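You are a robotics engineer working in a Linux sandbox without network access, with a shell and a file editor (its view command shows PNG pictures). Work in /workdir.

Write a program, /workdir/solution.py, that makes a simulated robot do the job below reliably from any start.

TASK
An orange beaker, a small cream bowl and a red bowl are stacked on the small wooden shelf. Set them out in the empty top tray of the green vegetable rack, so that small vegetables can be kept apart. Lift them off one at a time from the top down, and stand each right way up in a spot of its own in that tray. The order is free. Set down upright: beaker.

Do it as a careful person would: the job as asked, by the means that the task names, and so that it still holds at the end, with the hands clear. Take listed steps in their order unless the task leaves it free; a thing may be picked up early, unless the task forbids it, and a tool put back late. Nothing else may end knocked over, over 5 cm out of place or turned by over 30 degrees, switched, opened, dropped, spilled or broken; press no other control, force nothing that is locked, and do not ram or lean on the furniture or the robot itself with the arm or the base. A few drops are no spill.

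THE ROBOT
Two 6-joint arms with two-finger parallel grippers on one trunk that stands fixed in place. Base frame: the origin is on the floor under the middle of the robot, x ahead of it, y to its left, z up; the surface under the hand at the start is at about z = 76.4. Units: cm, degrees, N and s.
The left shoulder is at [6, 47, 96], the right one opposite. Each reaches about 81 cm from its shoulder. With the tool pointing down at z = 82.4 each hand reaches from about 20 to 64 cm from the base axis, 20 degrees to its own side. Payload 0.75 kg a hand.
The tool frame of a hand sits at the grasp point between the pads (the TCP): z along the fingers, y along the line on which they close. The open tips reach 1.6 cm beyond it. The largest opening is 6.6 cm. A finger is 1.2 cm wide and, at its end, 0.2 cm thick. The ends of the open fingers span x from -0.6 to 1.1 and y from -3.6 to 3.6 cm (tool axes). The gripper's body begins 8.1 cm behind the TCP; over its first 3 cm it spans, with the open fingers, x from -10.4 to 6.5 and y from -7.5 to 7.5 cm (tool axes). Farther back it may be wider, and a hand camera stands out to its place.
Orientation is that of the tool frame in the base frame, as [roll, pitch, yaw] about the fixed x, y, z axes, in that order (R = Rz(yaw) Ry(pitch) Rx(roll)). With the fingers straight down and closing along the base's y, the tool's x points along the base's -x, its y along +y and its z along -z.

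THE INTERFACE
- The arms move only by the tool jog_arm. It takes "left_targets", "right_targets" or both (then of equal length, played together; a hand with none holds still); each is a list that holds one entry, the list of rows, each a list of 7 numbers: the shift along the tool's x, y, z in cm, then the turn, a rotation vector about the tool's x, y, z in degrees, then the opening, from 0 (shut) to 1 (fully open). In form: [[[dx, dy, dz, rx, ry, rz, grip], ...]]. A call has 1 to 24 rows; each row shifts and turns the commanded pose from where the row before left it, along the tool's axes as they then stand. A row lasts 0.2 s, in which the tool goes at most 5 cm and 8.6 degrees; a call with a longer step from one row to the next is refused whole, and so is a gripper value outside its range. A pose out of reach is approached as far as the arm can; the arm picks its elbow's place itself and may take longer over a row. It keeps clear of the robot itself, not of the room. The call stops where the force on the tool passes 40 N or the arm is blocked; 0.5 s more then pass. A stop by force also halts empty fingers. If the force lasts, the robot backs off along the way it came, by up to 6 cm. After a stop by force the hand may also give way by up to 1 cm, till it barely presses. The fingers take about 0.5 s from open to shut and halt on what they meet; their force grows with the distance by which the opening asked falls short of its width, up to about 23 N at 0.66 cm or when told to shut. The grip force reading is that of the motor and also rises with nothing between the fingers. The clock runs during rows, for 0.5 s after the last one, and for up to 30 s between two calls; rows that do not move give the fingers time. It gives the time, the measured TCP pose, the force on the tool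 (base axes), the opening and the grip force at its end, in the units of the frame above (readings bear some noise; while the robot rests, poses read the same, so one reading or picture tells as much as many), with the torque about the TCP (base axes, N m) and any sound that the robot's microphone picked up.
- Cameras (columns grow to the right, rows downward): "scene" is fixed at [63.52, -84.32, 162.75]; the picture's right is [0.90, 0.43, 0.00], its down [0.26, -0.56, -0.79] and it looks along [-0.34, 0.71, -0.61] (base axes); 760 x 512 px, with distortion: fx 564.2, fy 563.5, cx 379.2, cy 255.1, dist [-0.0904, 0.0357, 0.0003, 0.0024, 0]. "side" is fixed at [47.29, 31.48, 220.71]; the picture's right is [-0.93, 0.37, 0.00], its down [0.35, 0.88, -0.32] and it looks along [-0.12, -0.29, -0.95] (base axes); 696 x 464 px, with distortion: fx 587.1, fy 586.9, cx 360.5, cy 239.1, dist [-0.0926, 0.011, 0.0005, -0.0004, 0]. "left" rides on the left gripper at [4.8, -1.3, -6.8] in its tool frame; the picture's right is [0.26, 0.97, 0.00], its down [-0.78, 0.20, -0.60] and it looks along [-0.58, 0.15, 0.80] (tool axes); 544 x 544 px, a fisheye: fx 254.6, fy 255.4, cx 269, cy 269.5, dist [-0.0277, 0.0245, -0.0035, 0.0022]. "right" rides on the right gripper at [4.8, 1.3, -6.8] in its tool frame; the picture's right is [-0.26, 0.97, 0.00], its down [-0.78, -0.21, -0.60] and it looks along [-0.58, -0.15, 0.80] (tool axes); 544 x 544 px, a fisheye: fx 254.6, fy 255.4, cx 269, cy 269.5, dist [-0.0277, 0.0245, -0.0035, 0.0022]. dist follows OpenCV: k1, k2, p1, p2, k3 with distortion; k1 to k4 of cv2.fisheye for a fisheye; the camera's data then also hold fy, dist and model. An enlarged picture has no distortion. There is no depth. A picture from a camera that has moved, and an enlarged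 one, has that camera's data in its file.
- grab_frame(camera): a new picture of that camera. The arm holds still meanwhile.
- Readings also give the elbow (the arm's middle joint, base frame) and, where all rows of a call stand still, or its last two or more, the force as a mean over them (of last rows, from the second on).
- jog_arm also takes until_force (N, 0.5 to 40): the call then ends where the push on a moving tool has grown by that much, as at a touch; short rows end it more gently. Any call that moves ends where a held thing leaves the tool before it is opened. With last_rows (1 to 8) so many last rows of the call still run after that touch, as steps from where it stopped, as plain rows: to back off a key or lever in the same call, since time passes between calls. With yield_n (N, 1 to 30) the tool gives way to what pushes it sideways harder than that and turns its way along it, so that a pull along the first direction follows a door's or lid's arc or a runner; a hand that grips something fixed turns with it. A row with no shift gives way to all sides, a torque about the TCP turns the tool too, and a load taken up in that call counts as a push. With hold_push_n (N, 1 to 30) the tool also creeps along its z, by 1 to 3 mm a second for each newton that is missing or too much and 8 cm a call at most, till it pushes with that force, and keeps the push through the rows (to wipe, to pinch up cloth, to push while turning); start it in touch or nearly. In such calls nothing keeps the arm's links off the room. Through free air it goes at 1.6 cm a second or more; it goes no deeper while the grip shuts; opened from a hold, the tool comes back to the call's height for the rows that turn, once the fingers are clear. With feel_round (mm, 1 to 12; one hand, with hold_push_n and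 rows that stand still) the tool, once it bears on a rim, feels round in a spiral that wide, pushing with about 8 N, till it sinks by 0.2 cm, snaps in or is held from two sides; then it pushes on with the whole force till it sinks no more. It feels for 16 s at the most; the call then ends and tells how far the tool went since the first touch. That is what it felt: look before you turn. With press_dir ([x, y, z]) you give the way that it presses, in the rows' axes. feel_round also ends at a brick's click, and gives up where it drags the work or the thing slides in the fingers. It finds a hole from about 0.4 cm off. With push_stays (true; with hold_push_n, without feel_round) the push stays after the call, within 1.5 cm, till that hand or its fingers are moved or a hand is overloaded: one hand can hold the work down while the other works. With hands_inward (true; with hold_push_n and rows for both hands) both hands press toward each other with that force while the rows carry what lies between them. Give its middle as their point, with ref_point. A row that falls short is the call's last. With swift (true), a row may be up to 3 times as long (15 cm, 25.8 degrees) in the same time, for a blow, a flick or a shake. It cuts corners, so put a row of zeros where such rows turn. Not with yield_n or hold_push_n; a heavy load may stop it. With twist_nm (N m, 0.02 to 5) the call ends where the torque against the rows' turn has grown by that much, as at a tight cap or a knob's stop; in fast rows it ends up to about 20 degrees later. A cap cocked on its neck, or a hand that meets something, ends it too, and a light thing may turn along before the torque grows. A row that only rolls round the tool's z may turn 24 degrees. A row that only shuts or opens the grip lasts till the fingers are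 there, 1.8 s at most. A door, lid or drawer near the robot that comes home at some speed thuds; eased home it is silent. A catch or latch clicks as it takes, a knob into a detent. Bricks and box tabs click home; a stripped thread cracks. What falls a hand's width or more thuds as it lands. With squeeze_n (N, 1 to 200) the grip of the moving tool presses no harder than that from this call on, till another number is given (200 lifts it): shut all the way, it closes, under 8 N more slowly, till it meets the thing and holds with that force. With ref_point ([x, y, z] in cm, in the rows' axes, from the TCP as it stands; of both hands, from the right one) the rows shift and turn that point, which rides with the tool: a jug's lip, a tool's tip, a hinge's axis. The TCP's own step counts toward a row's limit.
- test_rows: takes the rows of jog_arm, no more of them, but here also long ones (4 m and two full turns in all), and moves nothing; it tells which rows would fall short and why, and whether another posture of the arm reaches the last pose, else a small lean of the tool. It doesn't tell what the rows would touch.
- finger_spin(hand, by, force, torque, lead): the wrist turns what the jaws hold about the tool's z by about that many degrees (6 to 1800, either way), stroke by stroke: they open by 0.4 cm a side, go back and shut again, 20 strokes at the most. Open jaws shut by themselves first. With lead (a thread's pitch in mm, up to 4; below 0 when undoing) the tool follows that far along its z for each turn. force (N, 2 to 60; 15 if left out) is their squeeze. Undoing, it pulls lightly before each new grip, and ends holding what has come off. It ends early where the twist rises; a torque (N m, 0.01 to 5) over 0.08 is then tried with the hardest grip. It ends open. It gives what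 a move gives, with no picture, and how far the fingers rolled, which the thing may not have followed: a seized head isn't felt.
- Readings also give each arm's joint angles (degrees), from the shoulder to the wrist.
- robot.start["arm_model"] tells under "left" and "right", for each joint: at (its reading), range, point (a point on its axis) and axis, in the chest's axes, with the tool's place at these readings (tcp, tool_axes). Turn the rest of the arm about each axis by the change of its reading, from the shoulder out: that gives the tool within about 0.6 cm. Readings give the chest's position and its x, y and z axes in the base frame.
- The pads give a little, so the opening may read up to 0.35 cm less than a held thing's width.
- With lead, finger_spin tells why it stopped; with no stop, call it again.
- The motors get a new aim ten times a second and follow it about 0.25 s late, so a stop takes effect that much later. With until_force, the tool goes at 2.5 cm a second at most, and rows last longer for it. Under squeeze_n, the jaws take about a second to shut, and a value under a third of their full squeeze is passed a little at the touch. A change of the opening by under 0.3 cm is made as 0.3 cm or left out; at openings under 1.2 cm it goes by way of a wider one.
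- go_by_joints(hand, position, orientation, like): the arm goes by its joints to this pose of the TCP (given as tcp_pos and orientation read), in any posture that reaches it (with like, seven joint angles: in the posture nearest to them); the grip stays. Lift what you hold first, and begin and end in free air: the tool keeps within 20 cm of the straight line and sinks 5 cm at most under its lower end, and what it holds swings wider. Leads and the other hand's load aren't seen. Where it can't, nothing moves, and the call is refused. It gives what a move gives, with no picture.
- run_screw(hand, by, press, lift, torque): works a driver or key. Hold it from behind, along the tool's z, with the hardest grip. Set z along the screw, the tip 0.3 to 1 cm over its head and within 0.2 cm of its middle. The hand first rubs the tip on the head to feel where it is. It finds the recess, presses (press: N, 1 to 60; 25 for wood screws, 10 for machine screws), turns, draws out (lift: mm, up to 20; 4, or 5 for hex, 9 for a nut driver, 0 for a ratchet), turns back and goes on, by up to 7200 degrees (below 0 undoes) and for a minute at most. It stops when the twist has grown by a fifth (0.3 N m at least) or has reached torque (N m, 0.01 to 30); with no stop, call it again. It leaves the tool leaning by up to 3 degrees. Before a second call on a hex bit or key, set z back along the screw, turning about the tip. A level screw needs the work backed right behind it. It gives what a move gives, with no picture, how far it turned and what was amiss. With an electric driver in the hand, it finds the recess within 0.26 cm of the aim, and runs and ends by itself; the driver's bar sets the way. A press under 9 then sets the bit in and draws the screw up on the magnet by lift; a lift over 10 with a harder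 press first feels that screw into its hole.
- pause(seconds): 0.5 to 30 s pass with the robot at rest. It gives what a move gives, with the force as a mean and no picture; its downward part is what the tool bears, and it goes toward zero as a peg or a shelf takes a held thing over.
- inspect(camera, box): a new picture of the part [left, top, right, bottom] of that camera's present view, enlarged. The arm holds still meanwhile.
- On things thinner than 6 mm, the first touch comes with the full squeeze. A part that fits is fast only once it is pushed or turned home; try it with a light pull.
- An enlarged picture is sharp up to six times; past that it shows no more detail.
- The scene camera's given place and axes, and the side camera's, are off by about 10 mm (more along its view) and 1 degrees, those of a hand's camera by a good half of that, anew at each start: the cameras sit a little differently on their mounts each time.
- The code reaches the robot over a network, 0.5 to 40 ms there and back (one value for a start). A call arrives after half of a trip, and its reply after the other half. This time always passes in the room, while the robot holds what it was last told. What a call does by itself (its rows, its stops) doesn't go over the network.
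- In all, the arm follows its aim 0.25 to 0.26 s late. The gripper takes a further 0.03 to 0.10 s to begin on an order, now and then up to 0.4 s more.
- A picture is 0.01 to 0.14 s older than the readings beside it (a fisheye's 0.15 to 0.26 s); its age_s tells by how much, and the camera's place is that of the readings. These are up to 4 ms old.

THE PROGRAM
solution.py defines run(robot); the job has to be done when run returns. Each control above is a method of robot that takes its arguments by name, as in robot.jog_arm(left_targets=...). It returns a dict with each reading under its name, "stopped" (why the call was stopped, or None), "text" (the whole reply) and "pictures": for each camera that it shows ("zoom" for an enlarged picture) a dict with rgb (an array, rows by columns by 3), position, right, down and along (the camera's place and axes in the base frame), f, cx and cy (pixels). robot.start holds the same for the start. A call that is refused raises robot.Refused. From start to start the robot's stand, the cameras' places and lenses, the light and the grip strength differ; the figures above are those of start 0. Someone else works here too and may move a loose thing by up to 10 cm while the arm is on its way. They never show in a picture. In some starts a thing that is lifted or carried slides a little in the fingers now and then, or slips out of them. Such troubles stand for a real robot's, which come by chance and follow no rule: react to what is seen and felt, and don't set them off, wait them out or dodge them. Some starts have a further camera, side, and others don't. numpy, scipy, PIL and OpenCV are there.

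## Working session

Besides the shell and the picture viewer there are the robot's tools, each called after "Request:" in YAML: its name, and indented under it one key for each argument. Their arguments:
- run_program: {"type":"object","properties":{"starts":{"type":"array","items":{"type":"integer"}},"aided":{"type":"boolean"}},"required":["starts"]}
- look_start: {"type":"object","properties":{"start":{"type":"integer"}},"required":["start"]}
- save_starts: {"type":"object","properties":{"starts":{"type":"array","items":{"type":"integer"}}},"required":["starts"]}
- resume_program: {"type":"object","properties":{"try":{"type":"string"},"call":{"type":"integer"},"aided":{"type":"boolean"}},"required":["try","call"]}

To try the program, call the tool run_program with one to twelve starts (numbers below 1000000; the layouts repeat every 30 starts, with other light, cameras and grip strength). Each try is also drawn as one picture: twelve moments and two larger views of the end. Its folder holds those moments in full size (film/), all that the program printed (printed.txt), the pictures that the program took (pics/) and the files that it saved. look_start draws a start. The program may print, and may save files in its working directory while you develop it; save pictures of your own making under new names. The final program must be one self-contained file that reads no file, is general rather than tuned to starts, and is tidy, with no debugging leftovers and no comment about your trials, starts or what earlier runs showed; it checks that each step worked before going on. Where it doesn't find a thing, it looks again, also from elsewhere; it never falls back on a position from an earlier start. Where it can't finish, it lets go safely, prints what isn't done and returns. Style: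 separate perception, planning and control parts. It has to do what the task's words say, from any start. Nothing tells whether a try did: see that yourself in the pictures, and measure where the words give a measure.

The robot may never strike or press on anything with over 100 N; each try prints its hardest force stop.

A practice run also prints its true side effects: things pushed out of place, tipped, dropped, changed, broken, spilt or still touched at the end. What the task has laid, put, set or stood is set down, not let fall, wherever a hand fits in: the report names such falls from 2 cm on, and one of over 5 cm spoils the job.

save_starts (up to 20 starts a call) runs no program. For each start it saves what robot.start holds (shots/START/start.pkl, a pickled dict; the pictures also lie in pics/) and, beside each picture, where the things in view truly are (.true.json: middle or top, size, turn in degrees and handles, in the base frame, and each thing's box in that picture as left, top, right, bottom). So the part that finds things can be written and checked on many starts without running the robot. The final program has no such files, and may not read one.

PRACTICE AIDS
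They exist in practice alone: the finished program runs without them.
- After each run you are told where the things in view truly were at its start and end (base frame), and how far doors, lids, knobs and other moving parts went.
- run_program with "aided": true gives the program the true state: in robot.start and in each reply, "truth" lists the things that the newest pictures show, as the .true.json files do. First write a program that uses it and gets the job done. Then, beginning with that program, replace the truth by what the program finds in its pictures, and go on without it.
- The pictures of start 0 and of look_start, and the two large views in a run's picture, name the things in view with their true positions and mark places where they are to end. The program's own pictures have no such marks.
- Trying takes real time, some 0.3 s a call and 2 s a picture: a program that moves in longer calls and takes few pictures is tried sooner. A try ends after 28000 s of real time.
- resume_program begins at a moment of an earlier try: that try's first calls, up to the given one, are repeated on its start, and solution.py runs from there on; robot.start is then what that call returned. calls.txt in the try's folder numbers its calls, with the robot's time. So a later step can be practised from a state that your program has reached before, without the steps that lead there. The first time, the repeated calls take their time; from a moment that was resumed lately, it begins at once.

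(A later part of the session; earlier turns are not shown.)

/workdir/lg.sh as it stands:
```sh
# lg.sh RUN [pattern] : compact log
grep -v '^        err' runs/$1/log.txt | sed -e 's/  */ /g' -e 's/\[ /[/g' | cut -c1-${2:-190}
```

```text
truly, at the end (base frame, cm): beaker middle [42.5, -40.6, 81.4], turned -155.0 degrees; top vegetable tray top [42.0, -21.0, 76.4], turned -90.0 degrees; enamel bowl middle [41.7, -25.6, 79.2], turned -128.0 degrees; enamel bowl middle [43.4, -6.7, 79.4], turned -130.0 degrees; orange lantern button middle [37.6, 46.0, 104.9], slid to -0.0 (shut 0.0, open 0.3); rechargeable lantern middle [42.0, 46.0, 111.8], turned -90.0 degrees; meter key enter middle [53.6, 32.5, 125.4], slid to -0.0 (shut 0.0, open 0.3); meter key zero middle [53.6, 36.0, 125.4], slid to -0.0 (shut 0.0, open 0.3); meter key nine middle [53.6, 32.5, 129.1], slid to -0.0 (shut 0.0, open 0.3); meter key clear middle [53.6, 39.5, 125.4], slid to -0.0 (shut 0.0, open 0.3); meter key eight middle [53.6, 36.0, 129.1], slid to -0.0 (shut 0.0, open 0.3); meter key six middle [53.6, 32.5, 132.8], slid to -0.0 (shut 0.0, open 0.3); meter key five middle [53.6, 36.0, 132.8], slid to -0.0 (shut 0.0, open 0.3); green lantern button middle [50.1, 30.5, 89.5], slid to -0.0 (shut 0.0, open 0.3); meter key three middle [53.6, 32.5, 136.5], slid to -0.0 (shut 0.0, open 0.3); rechargeable lantern middle [54.5, 30.5, 96.4], turned -90.0 degrees
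truly, parts that move: meter key enter slides from 0 (shut) to 3 (open) mm: -0 at the start, -0 to -0 on the way, -0 at the end; orange lantern button slides from 0 (shut) to 3 (open) mm: -0 at the start, -0 to -0 on the way, -0 at the end; kitchen light switch turns from 0 (shut) to 50 (open) degrees: 50 at the start, 50 to 50 on the way, 50 at the end; meter key nine slides from 0 (shut) to 3 (open) mm: -0 at the start, -0 to -0 on the way, -0 at the end; meter key zero slides from 0 (shut) to 3 (open) mm: -0 at the start, -0 to -0 on the way, -0 at the end; green lantern button slides from 0 (shut) to 3 (open) mm: -0 at the start, -0 to -0 on the way, -0 at the end; meter key six slides from 0 (shut) to 3 (open) mm: -0 at the start, -0 to -0 on the way, -0 at the end; meter key eight slides from 0 (shut) to 3 (open) mm: -0 at the start, -0 to -0 on the way, -0 at the end
Done.

start 32: the program ran to its end; ended at 214 s after 196 calls; force stops 0; side effects: none; picture: runs/015_start32/film.png
truly, at the start (base frame, cm): beaker middle [39.0, 18.0, 92.9], turned -90.0 degrees; top vegetable tray top [42.0, -26.0, 76.4], turned -90.0 degrees; enamel bowl middle [39.0, 18.0, 90.0], turned -90.0 degrees; enamel bowl middle [39.0, 18.0, 89.5], turned -90.0 degrees; meter key enter middle [53.6, 27.5, 125.4], slid to -0.0 (shut 0.0, open 0.3); kitchen light switch middle [57.8, 15.0, 130.0], turned to 50.0 degrees (shut 0.0, open 50.0); orange lantern button middle [37.6, 41.0, 104.9], slid to -0.0 (shut 0.0, open 0.3); meter key nine middle [53.6, 27.5, 129.1], slid to -0.0 (shut 0.0, open 0.3); rechargeable lantern middle [42.0, 41.0, 111.8], turned -90.0 degrees; meter key zero middle [53.6, 31.0, 125.4], slid to -0.0 (shut 0.0, open 0.3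); green lantern button middle [50.1, 25.5, 89.5], slid to -0.0 (shut 0.0, open 0.3); rechargeable lantern middle [54.5, 25.5, 96.4], turned -90.0 degrees; meter key six middle [53.6, 27.5, 132.8], slid to -0.0 (shut 0.0, open 0.3); meter key eight middle [53.6, 31.0, 129.1], slid to -0.0 (shut 0.0, open 0.3); meter key clear middle [53.6, 34.5, 125.4], slid to -0.0 (shut 0.0, open 0.3); meter key five middle [53.6, 31.0, 132.8], slid to -0.0 (shut 0.0, open 0.3)
truly, at the end (base frame, cm): beaker middle [42.3, -45.8, 81.4], turned -155.0 degrees; top vegetable tray top [42.0, -26.0, 76.4], turned -90.0 degrees; enamel bowl middle [42.0, -31.4, 79.2], turned 136.0 degrees; enamel bowl middle [42.1, -11.7, 79.4], turned -132.0 degrees; orange lantern button middle [37.6, 41.0, 104.9], slid to -0.0 (shut 0.0, open 0.3); rechargeable lantern middle [42.0, 41.0, 111.8], turned -90.0 degrees; meter key enter middle [53.6, 27.5, 125.4], slid to -0.0 (shut 0.0, open 0.3); meter key zero middle [53.6, 31.0, 125.4], slid to -0.0 (shut 0.0, open 0.3); meter key clear middle [53.6, 34.5, 125.4], slid to -0.0 (shut 0.0, open 0.3); meter key nine middle [53.6, 27.5, 129.1], slid to -0.0 (shut 0.0, open 0.3); meter key eight middle [53.6, 31.0, 129.1], slid to -0.0 (shut 0.0, open 0.3); meter key seven middle [53.6, 34.5, 129.1], slid to -0.0 (shut 0.0, open 0.3); meter key six middle [53.6, 27.5, 132.8], slid to -0.0 (shut 0.0, open 0.3); meter key five middle [53.6, 31.0, 132.8], slid to -0.0 (shut 0.0, open 0.3); meter key four middle [53.6, 34.5, 132.8], slid to -0.0 (shut 0.0, open 0.3); meter key three middle [53.6, 27.5, 136.5], slid to -0.0 (shut 0.0, open 0.3)
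truly, parts that move: meter key enter slides from 0 (shut) to 3 (open) mm: -0 at the start, -0 to -0 on the way, -0 at the end; kitchen light switch turns from 0 (shut) to 50 (open) degrees: 50 at the start, 50 to 50 on the way, 50 at the end; orange lantern button slides from 0 (shut) to 3 (open) mm: -0 at the start, -0 to -0 on the way, -0 at the end; meter key nine slides from 0 (shut) to 3 (open) mm: -0 at the start, -0 to -0 on the way, -0 at the end; meter key zero slides from 0 (shut) to 3 (open) mm: -0 at the start, -0 to -0 on the way, -0 at the end; green lantern button slides from 0 (shut) to 3 (open) mm: -0 at the start, -0 to -0 on the way, -0 at the end; meter key six slides from 0 (shut) to 3 (open) mm: -0 at the start, -0 to -0 on the way, -0 at the end; meter key eight slides from 0 (shut) to 3 (open) mm: -0 at the start, -0 to -0 on the way, -0 at the end
Trouble: the red bowl does not come to stand at the height of its spot
Done.

start 33: the program ran to its end; ended at 176 s after 146 calls; force stops 0; side effects: none; picture: runs/015_start33/film.png
truly, at the start (base frame, cm): beaker middle [39.0, 13.0, 92.9], turned -90.0 degrees; top vegetable tray top [42.0, -31.0, 76.4], turned -90.0 degrees; enamel bowl middle [39.0, 13.0, 90.0], turned -90.0 degrees; enamel bowl middle [39.0, 13.0, 89.5], turned -90.0 degrees; rechargeable lantern middle [42.0, 36.0, 111.8], turned -90.0 degrees; battery charge switch middle [31.8, 51.0, 93.0], turned to -0.0 degrees (shut 0.0, open 50.0); backup power switch middle [31.8, 57.0, 93.0], turned to -0.0 degrees (shut 0.0, open 50.0); meter key clear middle [53.6, 29.5, 125.4], slid to -0.0 (shut 0.0, open 0.3); laundry breaker middle [51.2, 52.2, 139.5], turned to 50.0 degrees (shut 0.0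, open 50.0); meter key seven middle [53.6, 29.5, 129.1], slid to -0.0 (shut 0.0, open 0.3); meter key zero middle [53.6, 26.0, 125.4], slid to -0.0 (shut 0.0, open 0.3); meter key four middle [53.6, 29.5, 132.8], slid to -0.0 (shut 0.0, open 0.3); geyser thermostat middle [53.9, 70.0, 108.5], turned to 70.0 degrees (shut 0.0, open 140.0); meter key eight middle [53.6, 26.0, 129.1], slid to -0.0 (shut 0.0, open 0.3); meter key enter middle [53.6, 22.5, 125.4], slid to -0.0 (shut 0.0, open 0.3); meter key five middle [53.6, 26.0, 132.8], slid to -0.0 (shut 0.0, open 0.3)
truly, at the end (base frame, cm): beaker middle [42.5, -50.7, 81.4], turned 176.0 degrees; top vegetable tray top [42.0, -31.0, 76.4], turned -90.0 degrees; enamel bowl middle [42.9, -33.9, 79.2], turned 168.0 degrees; enamel bowl middle [41.3, -13.8, 79.4], turned -107.0 degrees; orange lantern button middle [37.6, 36.0, 104.9], slid to -0.0 (shut 0.0, open 0.3); rechargeable lantern middle [42.0, 36.0, 111.8], turned -90.0 degrees; battery charge switch middle [31.8, 51.0, 93.0], turned to -0.0 degrees (shut 0.0, open 50.0); meter key zero middle [53.6, 26.0, 125.4], slid to -0.0 (shut 0.0, open 0.3); meter key clear middle [53.6, 29.5, 125.4], slid to -0.0 (shut 0.0, open 0.3); meter key enter middle [53.6, 22.5, 125.4], slid to -0.0 (shut 0.0, open 0.3); meter key eight middle [53.6, 26.0, 129.1], slid to -0.0 (shut 0.0, open 0.3); meter key seven middle [53.6, 29.5, 129.1], slid to -0.0 (shut 0.0, open 0.3); meter key nine middle [53.6, 22.5, 129.1], slid to -0.0 (shut 0.0, open 0.3); meter key five middle [53.6, 26.0, 132.8], slid to -0.0 (shut 0.0, open 0.3); meter key four middle [53.6, 29.5, 132.8], slid to -0.0 (shut 0.0, open 0.3); meter key six middle [53.6, 22.5, 132.8], slid to -0.0 (shut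 0.0, open 0.3)
truly, parts that move: battery charge switch turns from 0 (shut) to 50 (open) degrees: -0 at the start, -0 to -0 on the way, -0 at the end; backup power switch turns from 0 (shut) to 50 (open) degrees: -0 at the start, -0 to -0 on the way, -0 at the end; meter key clear slides from 0 (shut) to 3 (open) mm: -0 at the start, -0 to -0 on the way, -0 at the end; laundry breaker turns from 0 (shut) to 50 (open) degrees: 50 at the start, 50 to 50 on the way, 50 at the end; meter key seven slides from 0 (shut) to 3 (open) mm: -0 at the start, -0 to -0 on the way, -0 at the end; meter key zero slides from 0 (shut) to 3 (open) mm: -0 at the start, -0 to -0 on the way, -0 at the end; meter key four slides from 0 (shut) to 3 (open) mm: -0 at the start, -0 to -0 on the way, -0 at the end; geyser thermostat turns from 0 (shut) to 140 (open) degrees: 70 at the start, 70 to 70 on the way, 70 at the end
Done.

start 34: the program ran to its end; ended at 198 s after 175 calls; force stops 0; side effects: none; picture: runs/015_start34/film.png
truly, at the start (base frame, cm): beaker middle [39.0, 23.0, 92.9], turned -90.0 degrees; top vegetable tray top [42.0, -21.0, 76.4], turned -90.0 degrees; enamel bowl middle [39.0, 23.0, 90.0], turned -90.0 degrees; enamel bowl middle [39.0, 23.0, 89.5], turned -90.0 degrees; orange lantern button middle [37.6, 46.0, 104.9], slid to -0.0 (shut 0.0, open 0.3); rechargeable lantern middle [42.0, 46.0, 111.8], turned -90.0 degrees; green lantern button middle [50.1, 30.5, 89.5], slid to -0.0 (shut 0.0, open 0.3); rechargeable lantern middle [54.5, 30.5, 96.4], turned -90.0 degrees
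truly, at the end (base frame, cm): beaker middle [42.7, -40.2, 81.4], turned -122.0 degrees; top vegetable tray top [42.0, -21.0, 76.4], turned -90.0 degrees; enamel bowl middle [43.0, -25.8, 79.2], turned -140.0 degrees; enamel bowl middle [43.2, -7.0, 79.4], turned -131.0 degrees; orange lantern button middle [37.6, 46.0, 104.9], slid to -0.0 (shut 0.0, open 0.3); rechargeable lantern middle [42.0, 46.0, 111.8], turned -90.0 degrees; green lantern button middle [50.1, 30.5, 89.5], slid to -0.0 (shut 0.0, open 0.3); rechargeable lantern middle [54.5, 30.5, 96.4], turned -90.0 degrees; battery charge switch middle [31.8, 61.0, 93.0], turned to -0.0 degrees (shut 0.0, open 50.0)
truly, parts that move: orange lantern button slides from 0 (shut) to 3 (open) mm: -0 at the start, -0 to -0 on the way, -0 at the end; green lantern button slides from 0 (shut) to 3 (open) mm: -0 at the start, -0 to -0 on the way, -0 at the end; battery charge switch turns from 0 (shut) to 50 (open) degrees: -0 at the start, -0 to -0 on the way, -0 at the end
Done.

start 35: the program ran to its end; ended at 206 s after 182 calls; force stops 0; side effects: none; picture: runs/015_start35/film.png
truly, at the start (base frame, cm): beaker middle [39.0, 18.0, 92.9], turned -90.0 degrees; top vegetable tray top [42.0, -26.0, 76.4], turned -90.0 degrees; enamel bowl middle [39.0, 18.0, 90.0], turned -90.0 degrees; enamel bowl middle [39.0, 18.0, 89.5], turned -90.0 degrees; meter key enter middle [53.6, 27.5, 125.4], slid to -0.0 (shut 0.0, open 0.3); rechargeable lantern middle [42.0, 41.0, 111.8], turned -90.0 degrees; kitchen light switch middle [57.8, 15.0, 130.0], turned to 50.0 degrees (shut 0.0, open 50.0); meter key nine middle [53.6, 27.5, 129.1], slid to -0.0 (shut 0.0, open 0.3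); meter key zero middle [53.6, 31.0, 125.4], slid to -0.0 (shut 0.0, open 0.3); green lantern button middle [50.1, 25.5, 89.5], slid to -0.0 (shut 0.0, open 0.3); rechargeable lantern middle [54.5, 25.5, 96.4], turned -90.0 degrees; meter key six middle [53.6, 27.5, 132.8], slid to -0.0 (shut 0.0, open 0.3); meter key clear middle [53.6, 34.5, 125.4], slid to -0.0 (shut 0.0, open 0.3); meter key three middle [53.6, 27.5, 136.5], slid to -0.0 (shut 0.0, open 0.3); meter key two middle [53.6, 31.0, 136.5], slid to -0.0 (shut 0.0, open 0.3); galley light switch middle [57.8, 15.0, 142.0], turned to 50.0 degrees (shut 0.0, open 50.0)
truly, at the end (base frame, cm): beaker middle [41.7, -45.7, 81.4], turned -176.0 degrees; top vegetable tray top [42.0, -26.0, 76.4], turned -90.0 degrees; enamel bowl middle [41.9, -30.4, 79.2], turned 173.0 degrees; enamel bowl middle [42.8, -12.2, 79.4], turned 167.0 degrees; rechargeable lantern middle [42.0, 41.0, 111.8], turned -90.0 degrees; meter key enter middle [53.6, 27.5, 125.4], slid to -0.0 (shut 0.0, open 0.3); meter key nine middle [53.6, 27.5, 129.1], slid to -0.0 (shut 0.0, open 0.3); meter key six middle [53.6, 27.5, 132.8], slid to -0.0 (shut 0.0, open 0.3); meter key three middle [53.6, 27.5, 136.5], slid to -0.0 (shut 0.0, open 0.3); meter key two middle [53.6, 31.0, 136.5], slid to -0.0 (shut 0.0, open 0.3); rechargeable lantern middle [54.5, 25.5, 96.4], turned -90.0 degrees; kitchen light switch middle [57.8, 15.0, 130.0], turned to 50.0 degrees (shut 0.0, open 50.0)
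truly, parts that move: meter key enter slides from 0 (shut) to 3 (open) mm: -0 at the start, -0 to -0 on the way, -0 at the end; kitchen light switch turns from 0 (shut) to 50 (open) degrees: 50 at the start, 50 to 50 on the way, 50 at the end; meter key nine slides from 0 (shut) to 3 (open) mm: -0 at the start, -0 to -0 on the way, -0 at the end; meter key zero slides from 0 (shut) to 3 (open) mm: -0 at the start, -0 to -0 on the way, -0 at the end; green lantern button slides from 0 (shut) to 3 (open) mm: -0 at the start, -0 to -0 on the way, -0 at the end; meter key six slides from 0 (shut) to 3 (open) mm: -0 at the start, -0 to -0 on the way, -0 at the end; meter key clear slides from 0 (shut) to 3 (open) mm: -0 at the start, -0 to -0 on the way, -0 at the end; meter key three slides from 0 (shut) to 3 (open) mm: -0 at the start, -0 to -0 on the way, -0 at the end
Done.

start 36: the program ran to its end; ended at 199 s after 160 calls; force stops 0; side effects: none; picture: runs/015_start36/film.png
truly, at the start (base frame, cm): beaker middle [39.0, 13.0, 92.9], turned -90.0 degrees; top vegetable tray top [42.0, -31.0, 76.4], turned -90.0 degrees; enamel bowl middle [39.0, 13.0, 90.0], turned -90.0 degrees; enamel bowl middle [39.0, 13.0, 89.5], turned -90.0 degrees; orange lantern button middle [37.6, 36.0, 104.9], slid to -0.0 (shut 0.0, open 0.3); rechargeable lantern middle [42.0, 36.0, 111.8], turned -90.0 degrees; battery charge switch middle [31.8, 51.0, 93.0], turned to -0.0 degrees (shut 0.0, open 50.0); backup power switch middle [31.8, 57.0, 93.0], turned to -0.0 degrees (shut 0.0, open 50.0); meter key clear middle [53.6, 29.5, 125.4], slid to -0.0 (shut 0.0, open 0.3); meter key seven middle [53.6, 29.5, 129.1], slid to -0.0 (shut 0.0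, open 0.3); laundry breaker middle [51.2, 52.2, 139.5], turned to 50.0 degrees (shut 0.0, open 50.0); meter key zero middle [53.6, 26.0, 125.4], slid to -0.0 (shut 0.0, open 0.3); meter key four middle [53.6, 29.5, 132.8], slid to -0.0 (shut 0.0, open 0.3); meter key eight middle [53.6, 26.0, 129.1], slid to -0.0 (shut 0.0, open 0.3); meter key enter middle [53.6, 22.5, 125.4], slid to -0.0 (shut 0.0, open 0.3); meter key five middle [53.6, 26.0, 132.8], slid to -0.0 (shut 0.0, open 0.3)
truly, at the end (base frame, cm): beaker middle [42.0, -50.9, 81.4], turned -180.0 degrees; top vegetable tray top [42.0, -31.0, 76.4], turned -90.0 degrees; enamel bowl middle [43.8, -35.2, 79.2], turned 150.0 degrees; enamel bowl middle [41.8, -15.5, 79.4], turned -113.0 degrees; orange lantern button middle [37.6, 36.0, 104.9], slid to -0.0 (shut 0.0, open 0.3); rechargeable lantern middle [42.0, 36.0, 111.8], turned -90.0 degrees; meter key zero middle [53.6, 26.0, 125.4], slid to -0.0 (shut 0.0, open 0.3); meter key clear middle [53.6, 29.5, 125.4], slid to -0.0 (shut 0.0, open 0.3); meter key enter middle [53.6, 22.5, 125.4], slid to -0.0 (shut 0.0, open 0.3); meter key eight middle [53.6, 26.0, 129.1], slid to -0.0 (shut 0.0, open 0.3); meter key seven middle [53.6, 29.5, 129.1], slid to -0.0 (shut 0.0, open 0.3); meter key nine middle [53.6, 22.5, 129.1], slid to -0.0 (shut 0.0, open 0.3); meter key five middle [53.6, 26.0, 132.8], slid to -0.0 (shut 0.0, open 0.3); meter key four middle [53.6, 29.5, 132.8], slid to -0.0 (shut 0.0, open 0.3); meter key six middle [53.6, 22.5, 132.8], slid to -0.0 (shut 0.0, open 0.3); meter key two middle [53.6, 26.0, 136.5], slid to -0.0 (shut 0.0, open 0.3)
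truly, parts that move: orange lantern button slides from 0 (shut) to 3 (open) mm: -0 at the start, -0 to -0 on the way, -0 at the end; battery charge switch turns from 0 (shut) to 50 (open) degrees: -0 at the start, -0 to -0 on the way, -0 at the end; backup power switch turns from 0 (shut) to 50 (open) degrees: -0 at the start, -0 to -0 on the way, -0 at the end; meter key clear slides from 0 (shut) to 3 (open) mm: -0 at the start, -0 to -0 on the way, -0 at the end; meter key seven slides from 0 (shut) to 3 (open) mm: -0 at the start, -0 to -0 on the way, -0 at the end; laundry breaker turns from 0 (shut) to 50 (open) degrees: 50 at the start, 50 to 50 on the way, 50 at the end; meter key zero slides from 0 (shut) to 3 (open) mm: -0 at the start, -0 to -0 on the way, -0 at the end; meter key four slides from 0 (shut) to 3 (open) mm: -0 at the start, -0 to -0 on the way, -0 at the end
Trouble: the beaker does not come to stand at the height of its spot
Done.
```

```bash
cd /workdir && for s in 32 36; do sh lg.sh 015_start$s 150 | grep -v grab_frame | grep -B17 -A5 'PRINT Trouble' | cut -c1-140; echo; done; sh lg.sh 015_start27 150 | awk '/PLAN red/{p=1} p' | grep 'PLAN\|PUT\|TRAY\|RIM cream\|rows 2[0-9]'; sh lg.sh 015_start27 150 | tail -9 | grep RIM
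```

```text
PUT (array([41.54, -11.33, 82.8 ]), 0.7)
 #159 t184 left rows 21 p [32.79 -7.83 90.18] gap 0.27 gf 21.2 F [-4.7 11.1 0.2] 
 RIM red bowl [39.71 -8.78 91.04] tilt 0.3 sup 0.94 ext 0.40 pinch [0.46 -0.13 -0.99] [-0.14 0.3 -0.94] true [39.8 -8.6 87.9] tilt 2
 TRAY [41.6 -26.35 76.68] 89.7 [-0.51 -0.07 0. ] 12.0
 RIM beaker NONE [42.3, -45.8, 81.4]
 RIM cream bowl NONE [42.0, -31.4, 79.2]
 #161 t187 left rows 9 p [34.7 -10.61 84.91] gap 0.27 gf 21.0 F [-13. 29.4 -2.2] 
 RIM red bowl [41.61 -11.52 85.81] tilt 0.2 sup 0.92 ext 0.39 pinch [0.46 -0.13 -1. ] [-0.14 0.3 -0.94] true [41.7 -11.3 82.7] tilt 2
 #163 t188 left rows 4 p [34.76 -10.66 83.92] gap 0.27 gf 20.9 F [11.5 -26. -2.3] 
 #164 t189 left rows 1 p [34.75 -10.72 83.81] gap 0.27 gf 20.9 F [10.3 -24.7 -1.5] 
 #165 t190 left rows 1 p [34.76 -10.72 83.58] gap 0.27 gf 20.5 F [10.3 -24.4 -1.1] 
 #166 t190 left rows 1 p [34.83 -10.75 83.48] gap 0.27 gf 21.1 F [7.7 -20.8 -0.1] 
 #167 t191 left rows 1 p [34.9 -10.84 83.49] gap 0.27 gf 20.7 F [8. -16.4 0.7] 
 #168 t192 left rows 1 p [34.93 -10.93 83.43] gap 0.27 gf 20.8 F [5.7 -14.4 2.1] 
 #169 t192 left rows 1 p [34.96 -10.95 83.25] gap 0.27 gf 21.1 F [5.7 -12.6 1.3] 
 #170 t193 left rows 1 p [34.95 -10.95 83.16] gap 0.27 gf 21.3 F [4.2 -10.6 2.4] 
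 #171 t194 left rows 1 p [34.99 -10.66 83.56] gap 0.27 gf 21.2 F [-8.3 16.7 -4.6] 
PRINT Trouble: the red bowl does not come to stand at the height of its spot
 RIM red bowl [41.89 -11.51 84.52] tilt 0.9 sup 1.00 ext 0.42 pinch [0.46 -0.13 -1.01] [-0.14 0.3 -0.94] true [42. -11.4 81.4] tilt 2
 #173 t195 left rows 3 p [35.3 -10.83 85.03] gap 0.27 gf 21.6 F [-2.6 3.6 -6.8] 
 RIM red bowl [42.19 -11.66 86.03] tilt 1.2 sup 0.92 ext 0.39 pinch [0.46 -0.13 -1.01] [-0.14 0.3 -0.94] true [42.3 -11.6 82.9] tilt 2
 TRAY [41.54 -26.13 76.73] 89.6 [-0.83 3.1 0. ] 98.4
 RIM beaker [41.69 -45.6 86.71] tilt 1.2 sup 1.00 ext 1.00 pinch [1.25 -16.3 22.58] [-0.12 0.02 -0.99] true [42.3 -45.8 81.4] tilt 0

 #20 t28 left rows 11 p [35.79 13.54 103.82] gap 0.42 gf 33.5 F [-2. 2.5 -9.3] 
 RIM beaker [38.49 12.18 105.36] tilt 2.3 sup 0.66 ext 0.33 pinch [0.41 -0.13 -1.42] [0.37 0.14 -0.92] true [38.9 13. 99.5] tilt 2
 TRAY [41.41 -31.56 76.59] 90.1 [-1.85 0.11 0. ] 104.8
PUT (array([33.89, -13.57, 86.59]), 0.22)
 #23 t34 left rows 23 p [34.1 -9.77 93.26] gap 0.42 gf 33.0 F [-12.4 29.8 -4. ] 
 RIM beaker [33.42 -12.92 94.48] tilt 1.8 sup 0.85 ext 0.42 pinch [0.4 -0.14 -1.1 ] [0.36 0.1 -0.93] true [33.7 -12.2 89. ] tilt 4
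 TRAY [42.8 -31.23 75.6 ] 90.4 [1.8 -6.48 0. ] 43.2
 #25 t37 left rows 9 p [35.66 -10.06 87.48] gap 0.42 gf 32.9 F [-12.6 29.1 -0.7] 
 RIM beaker [34.98 -13.15 88.81] tilt 1.5 sup 0.90 ext 0.46 pinch [0.36 -0.19 -1.41] [0.37 0.12 -0.92] true [35.2 -12.3 83.2] tilt 4
 #27 t39 left rows 4 p [35.89 -10.22 85.85] gap 0.42 gf 32.7 F [14.3 -35.3 -0.9] 
 #28 t40 left rows 1 p [35.91 -10.23 85.84] gap 0.42 gf 33.3 F [14.7 -33.3 0.5] 
 #29 t40 left rows 1 p [35.95 -10.32 85.83] gap 0.42 gf 32.9 F [13.2 -31.8 1.9] 
 #30 t41 left rows 1 p [35.98 -10.37 85.82] gap 0.42 gf 32.8 F [13.3 -30.5 3.1] 
 #31 t42 left rows 1 p [36.03 -10.42 85.8 ] gap 0.42 gf 32.9 F [11. -26.2 2.6] 
 #32 t42 left rows 1 p [36.04 -10.49 85.8 ] gap 0.42 gf 33.2 F [9.6 -23.4 7. ] 
 #33 t43 left rows 1 p [36.07 -10.53 85.8 ] gap 0.42 gf 33.6 F [11.9 -25.5 8.4] 
 #34 t44 left rows 1 p [35.94 -10.19 86.24] gap 0.42 gf 32.9 F [-6.8 15. -6.3] 
PRINT Trouble: the beaker does not come to stand at the height of its spot
 RIM beaker [35.21 -13.21 87.68] tilt 1.7 sup 0.94 ext 0.48 pinch [0.46 -0.23 -1.36] [0.35 0.11 -0.93] true [35.7 -12.6 82. ] tilt 4
 #36 t45 left rows 3 p [35.89 -10.17 86.78] gap 0.42 gf 33.0 F [-0.2 -0.8 -8.7] 
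 RIM beaker [35.16 -13.19 88.2 ] tilt 1.5 sup 0.95 ext 0.49 pinch [0.47 -0.22 -1.37] [0.36 0.11 -0.93] true [35.6 -12.6 82.5] tilt 4
 TRAY [41.17 -31.55 76.51] 90.1 [-1.83 0.58 0. ] 100.8
PUT (array([36.64, -12.05, 86.51]), 0.34)

PLAN red bowl Grip(hand='left', azimuth=210, lean=10)
 TRAY [41.53 -26.91 76.57] 90.5 [0.43 1.71 0. ] 110.4
 RIM cream bowl [41.1 -32.42 82.03] tilt 1.6 sup 1.00 ext 1.00 pinch [0.75 -0.47 28.65] [-0.14 0.04 -0.99] true [41.4 -31.8 79.2] tilt 0
PUT (array([39.92, -14.92, 82.67]), 0.55)
 #159 t180 left rows 24 p [33.83 -0.23 92.8 ] gap 0.22 gf 31.9 F [-9.6 18.1 -2.6] 
 TRAY [41.69 -26.51 76.11] 94.9 [-1.06 0.06 0. ] 40.8
 RIM cream bowl NONE [41.4, -31.8, 79.2]
 #178 t201 left rows 22 p [16.68 26.52 116.12] gap 6.59 gf 0.0 F [-0.5 -2.7 -9.1] 
 TRAY [41.56 -27.05 76.56] 90.6 [0.25 1.75 0. ] 112.0
 RIM cream bowl [41.11 -32.49 82.07] tilt 1.6 sup 1.00 ext 1.00 pinch [0.7 -0.71 28.93] [-0.15 0.04 -0.99] true [41.4 -31.8 79.2] tilt 0
 RIM red bowl [39.12 -14.52 81.8 ] tilt 6.0 sup 0.94 ext 0.70 pinch [0.61 -1.39 3.97] [0.27 0.3 -0.91] true [37.8 -16.5 79.4] tilt 0
 RIM beaker [42.44 -46.2 86.53] tilt 2.6 sup 1.00 ext 1.00 pinch [1.09 -16.06 24.09] [-0.15 0.06 -0.99] true [42.6 -45.5 81.4] tilt 0
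 RIM cream bowl [41.11 -32.49 82.07] tilt 1.6 sup 1.00 ext 1.00 pinch [0.7 -0.71 28.93] [-0.15 0.04 -0.99] true [41.4 -31.8 79.2] tilt 0
 RIM red bowl [37.34 -17.4 83.1 ] tilt 3.4 sup 0.99 ext 0.99 pinch [2.82 3.14 27.17] [-0.14 0.08 -0.99] true [37.8 -16.5 79.4] tilt 0
```

```bash
cd /workdir && cat > desc.py <<'E'
# descents: true clearance of the foot after each step (from the picture that follows), progress per step
import glob,re,sys,numpy as np
REST={'beaker':(81.4,2.85),'cream':(79.2,3.2),'red':(79.45,4.0)}
def descents(pat):
  for f in sorted(glob.glob('runs/'+pat+'/log.txt')):
    L=[re.sub(r' +',' ',l).replace('[ ','[') for l in open(f) if not l.startswith('        err')]
    P=lambda l:float(re.search(r' p \[(.*?)\]',l).group(1).split()[2])
    F=lambda l:float(re.search(r' F \[(.*?)\]',l).group(1).split()[2])
    G=lambda l:float(re.search(r' gap (\S+)',l).group(1))
    i=0
    while i<len(L):
        if ' rows 1 ' in L[i] and G(L[i])<1:
            j=i
            while ' rows 1 ' in L[j]: j+=1
            k=i-1
            while 'RIM' not in L[k]: k-=1
            m=re.search(r'RIM (\w+).*true \[(.*?)\] tilt (\d+)',L[k]);q=k
            while ' rows ' not in L[q]: q-=1
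            if m:
                z0,r=REST[m.group(1)];contact=P(L[q])-(float(m.group(2).split()[2])-z0-r*np.sin(np.radians(int(m.group(3)))))
                first=i-1 if ' rows ' in L[i-1] else q
                yield f.split('/')[1],L[i].split()[2],m.group(1),np.array([P(L[first])]+[P(l) for l in L[i:j]])-contact,np.array([F(l) for l in L[i:j]]),np.array([G(l) for l in L[i:j]])
            i=j
        i+=1
if __name__=='__main__':
    np.set_printoptions(precision=2,suppress=True,linewidth=220)
    for run,h,w,z,F,G in descents(sys.argv[1]):
        print(run[9:],h[0],w[:3],'%4.1f'%z[0],' '.join('%3d'%round(100*d) for d in -np.diff(z)[:-1]),'| end %.1f'%z[-2],'back %.1f'%(z[-1]-z[-2]),'dg %.2f'%(G[-2]-G[0]))
E
python3 desc.py '015*' | sort -k2,3 -s
```

```text
18 l bea  1.6  14  31  28  38  43   2   4 | end -0.0 back 0.0 dg -0.02
26 l bea  1.2  24  23  20  -3  13  40  12   1 | end -0.1 back 0.0 dg 0.00
27 l bea  1.0  34  36  33   2   2 | end -0.0 back 0.0 dg 0.00
28 l bea  1.7   6  40  33  35  35  28   5   4 | end -0.1 back 0.0 dg 0.01
26 l cre  1.3  23  38  46  11   8 | end 0.0 back -0.0 dg 0.00
27 l cre  1.9  24  48  16  56  18  29   9   6 | end -0.1 back -0.0 dg 0.00
28 l cre  1.8  -6  18  44  28  44  33  26  13   0 | end -0.2 back -0.0 dg 0.00
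26 l red  1.5  -3   3  14   7   7  13 | end 1.1 back 0.1 dg 0.00
27 l red  1.8  41  35  41  45  22  18   8 | end -0.3 back -0.0 dg -0.02
28 l red  2.0  30  33  49  39  31  13   3 | end 0.0 back -0.0 dg 0.00
18 r bea  1.2  40  47  33  11  17 | end -0.3 back 0.0 dg 0.02
26 r bea  1.6  30  31  37  35  27  20   3 | end -0.2 back -0.0 dg 0.00
27 r bea  1.8  32  38  32  32  40  17   4 | end -0.1 back -0.0 dg 0.00
28 r bea  1.9  36  37  36  31  33  28   4   3 | end -0.2 back -0.0 dg 0.00
18 r cre  2.0  34  34  31  42  35  20  26   6 | end -0.3 back 0.0 dg 0.02
26 r cre  1.7  21  45  30  43  31  17   7 | end -0.2 back -0.0 dg 0.00
27 r cre  1.8  34  32  43  34  34  23   6 | end -0.3 back -0.0 dg 0.00
28 r cre  2.1  28  37  29  37  43  28  14   7 | end -0.1 back -0.0 dg 0.00
18 r red  0.3  34  40  24  20  21 | end -1.1 back -0.1 dg 0.02Traceback (most recent call last):
  File "/workdir/desc.py", line 28, in <module>
    print(run[9:],h[0],w[:3],'%4.1f'%z[0],' '.join('%3d'%round(100*d) for d in -np.diff(z)[:-1]),'| end %.1f'%z[-2],'back %.1f'%(z[-1]-z[-2]),'dg %.2f'%(G[-2]-G[0]))
                                                                                                                                                         ~^^^^
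IndexError: index -2 is out of bounds for axis 0 with size 1
```

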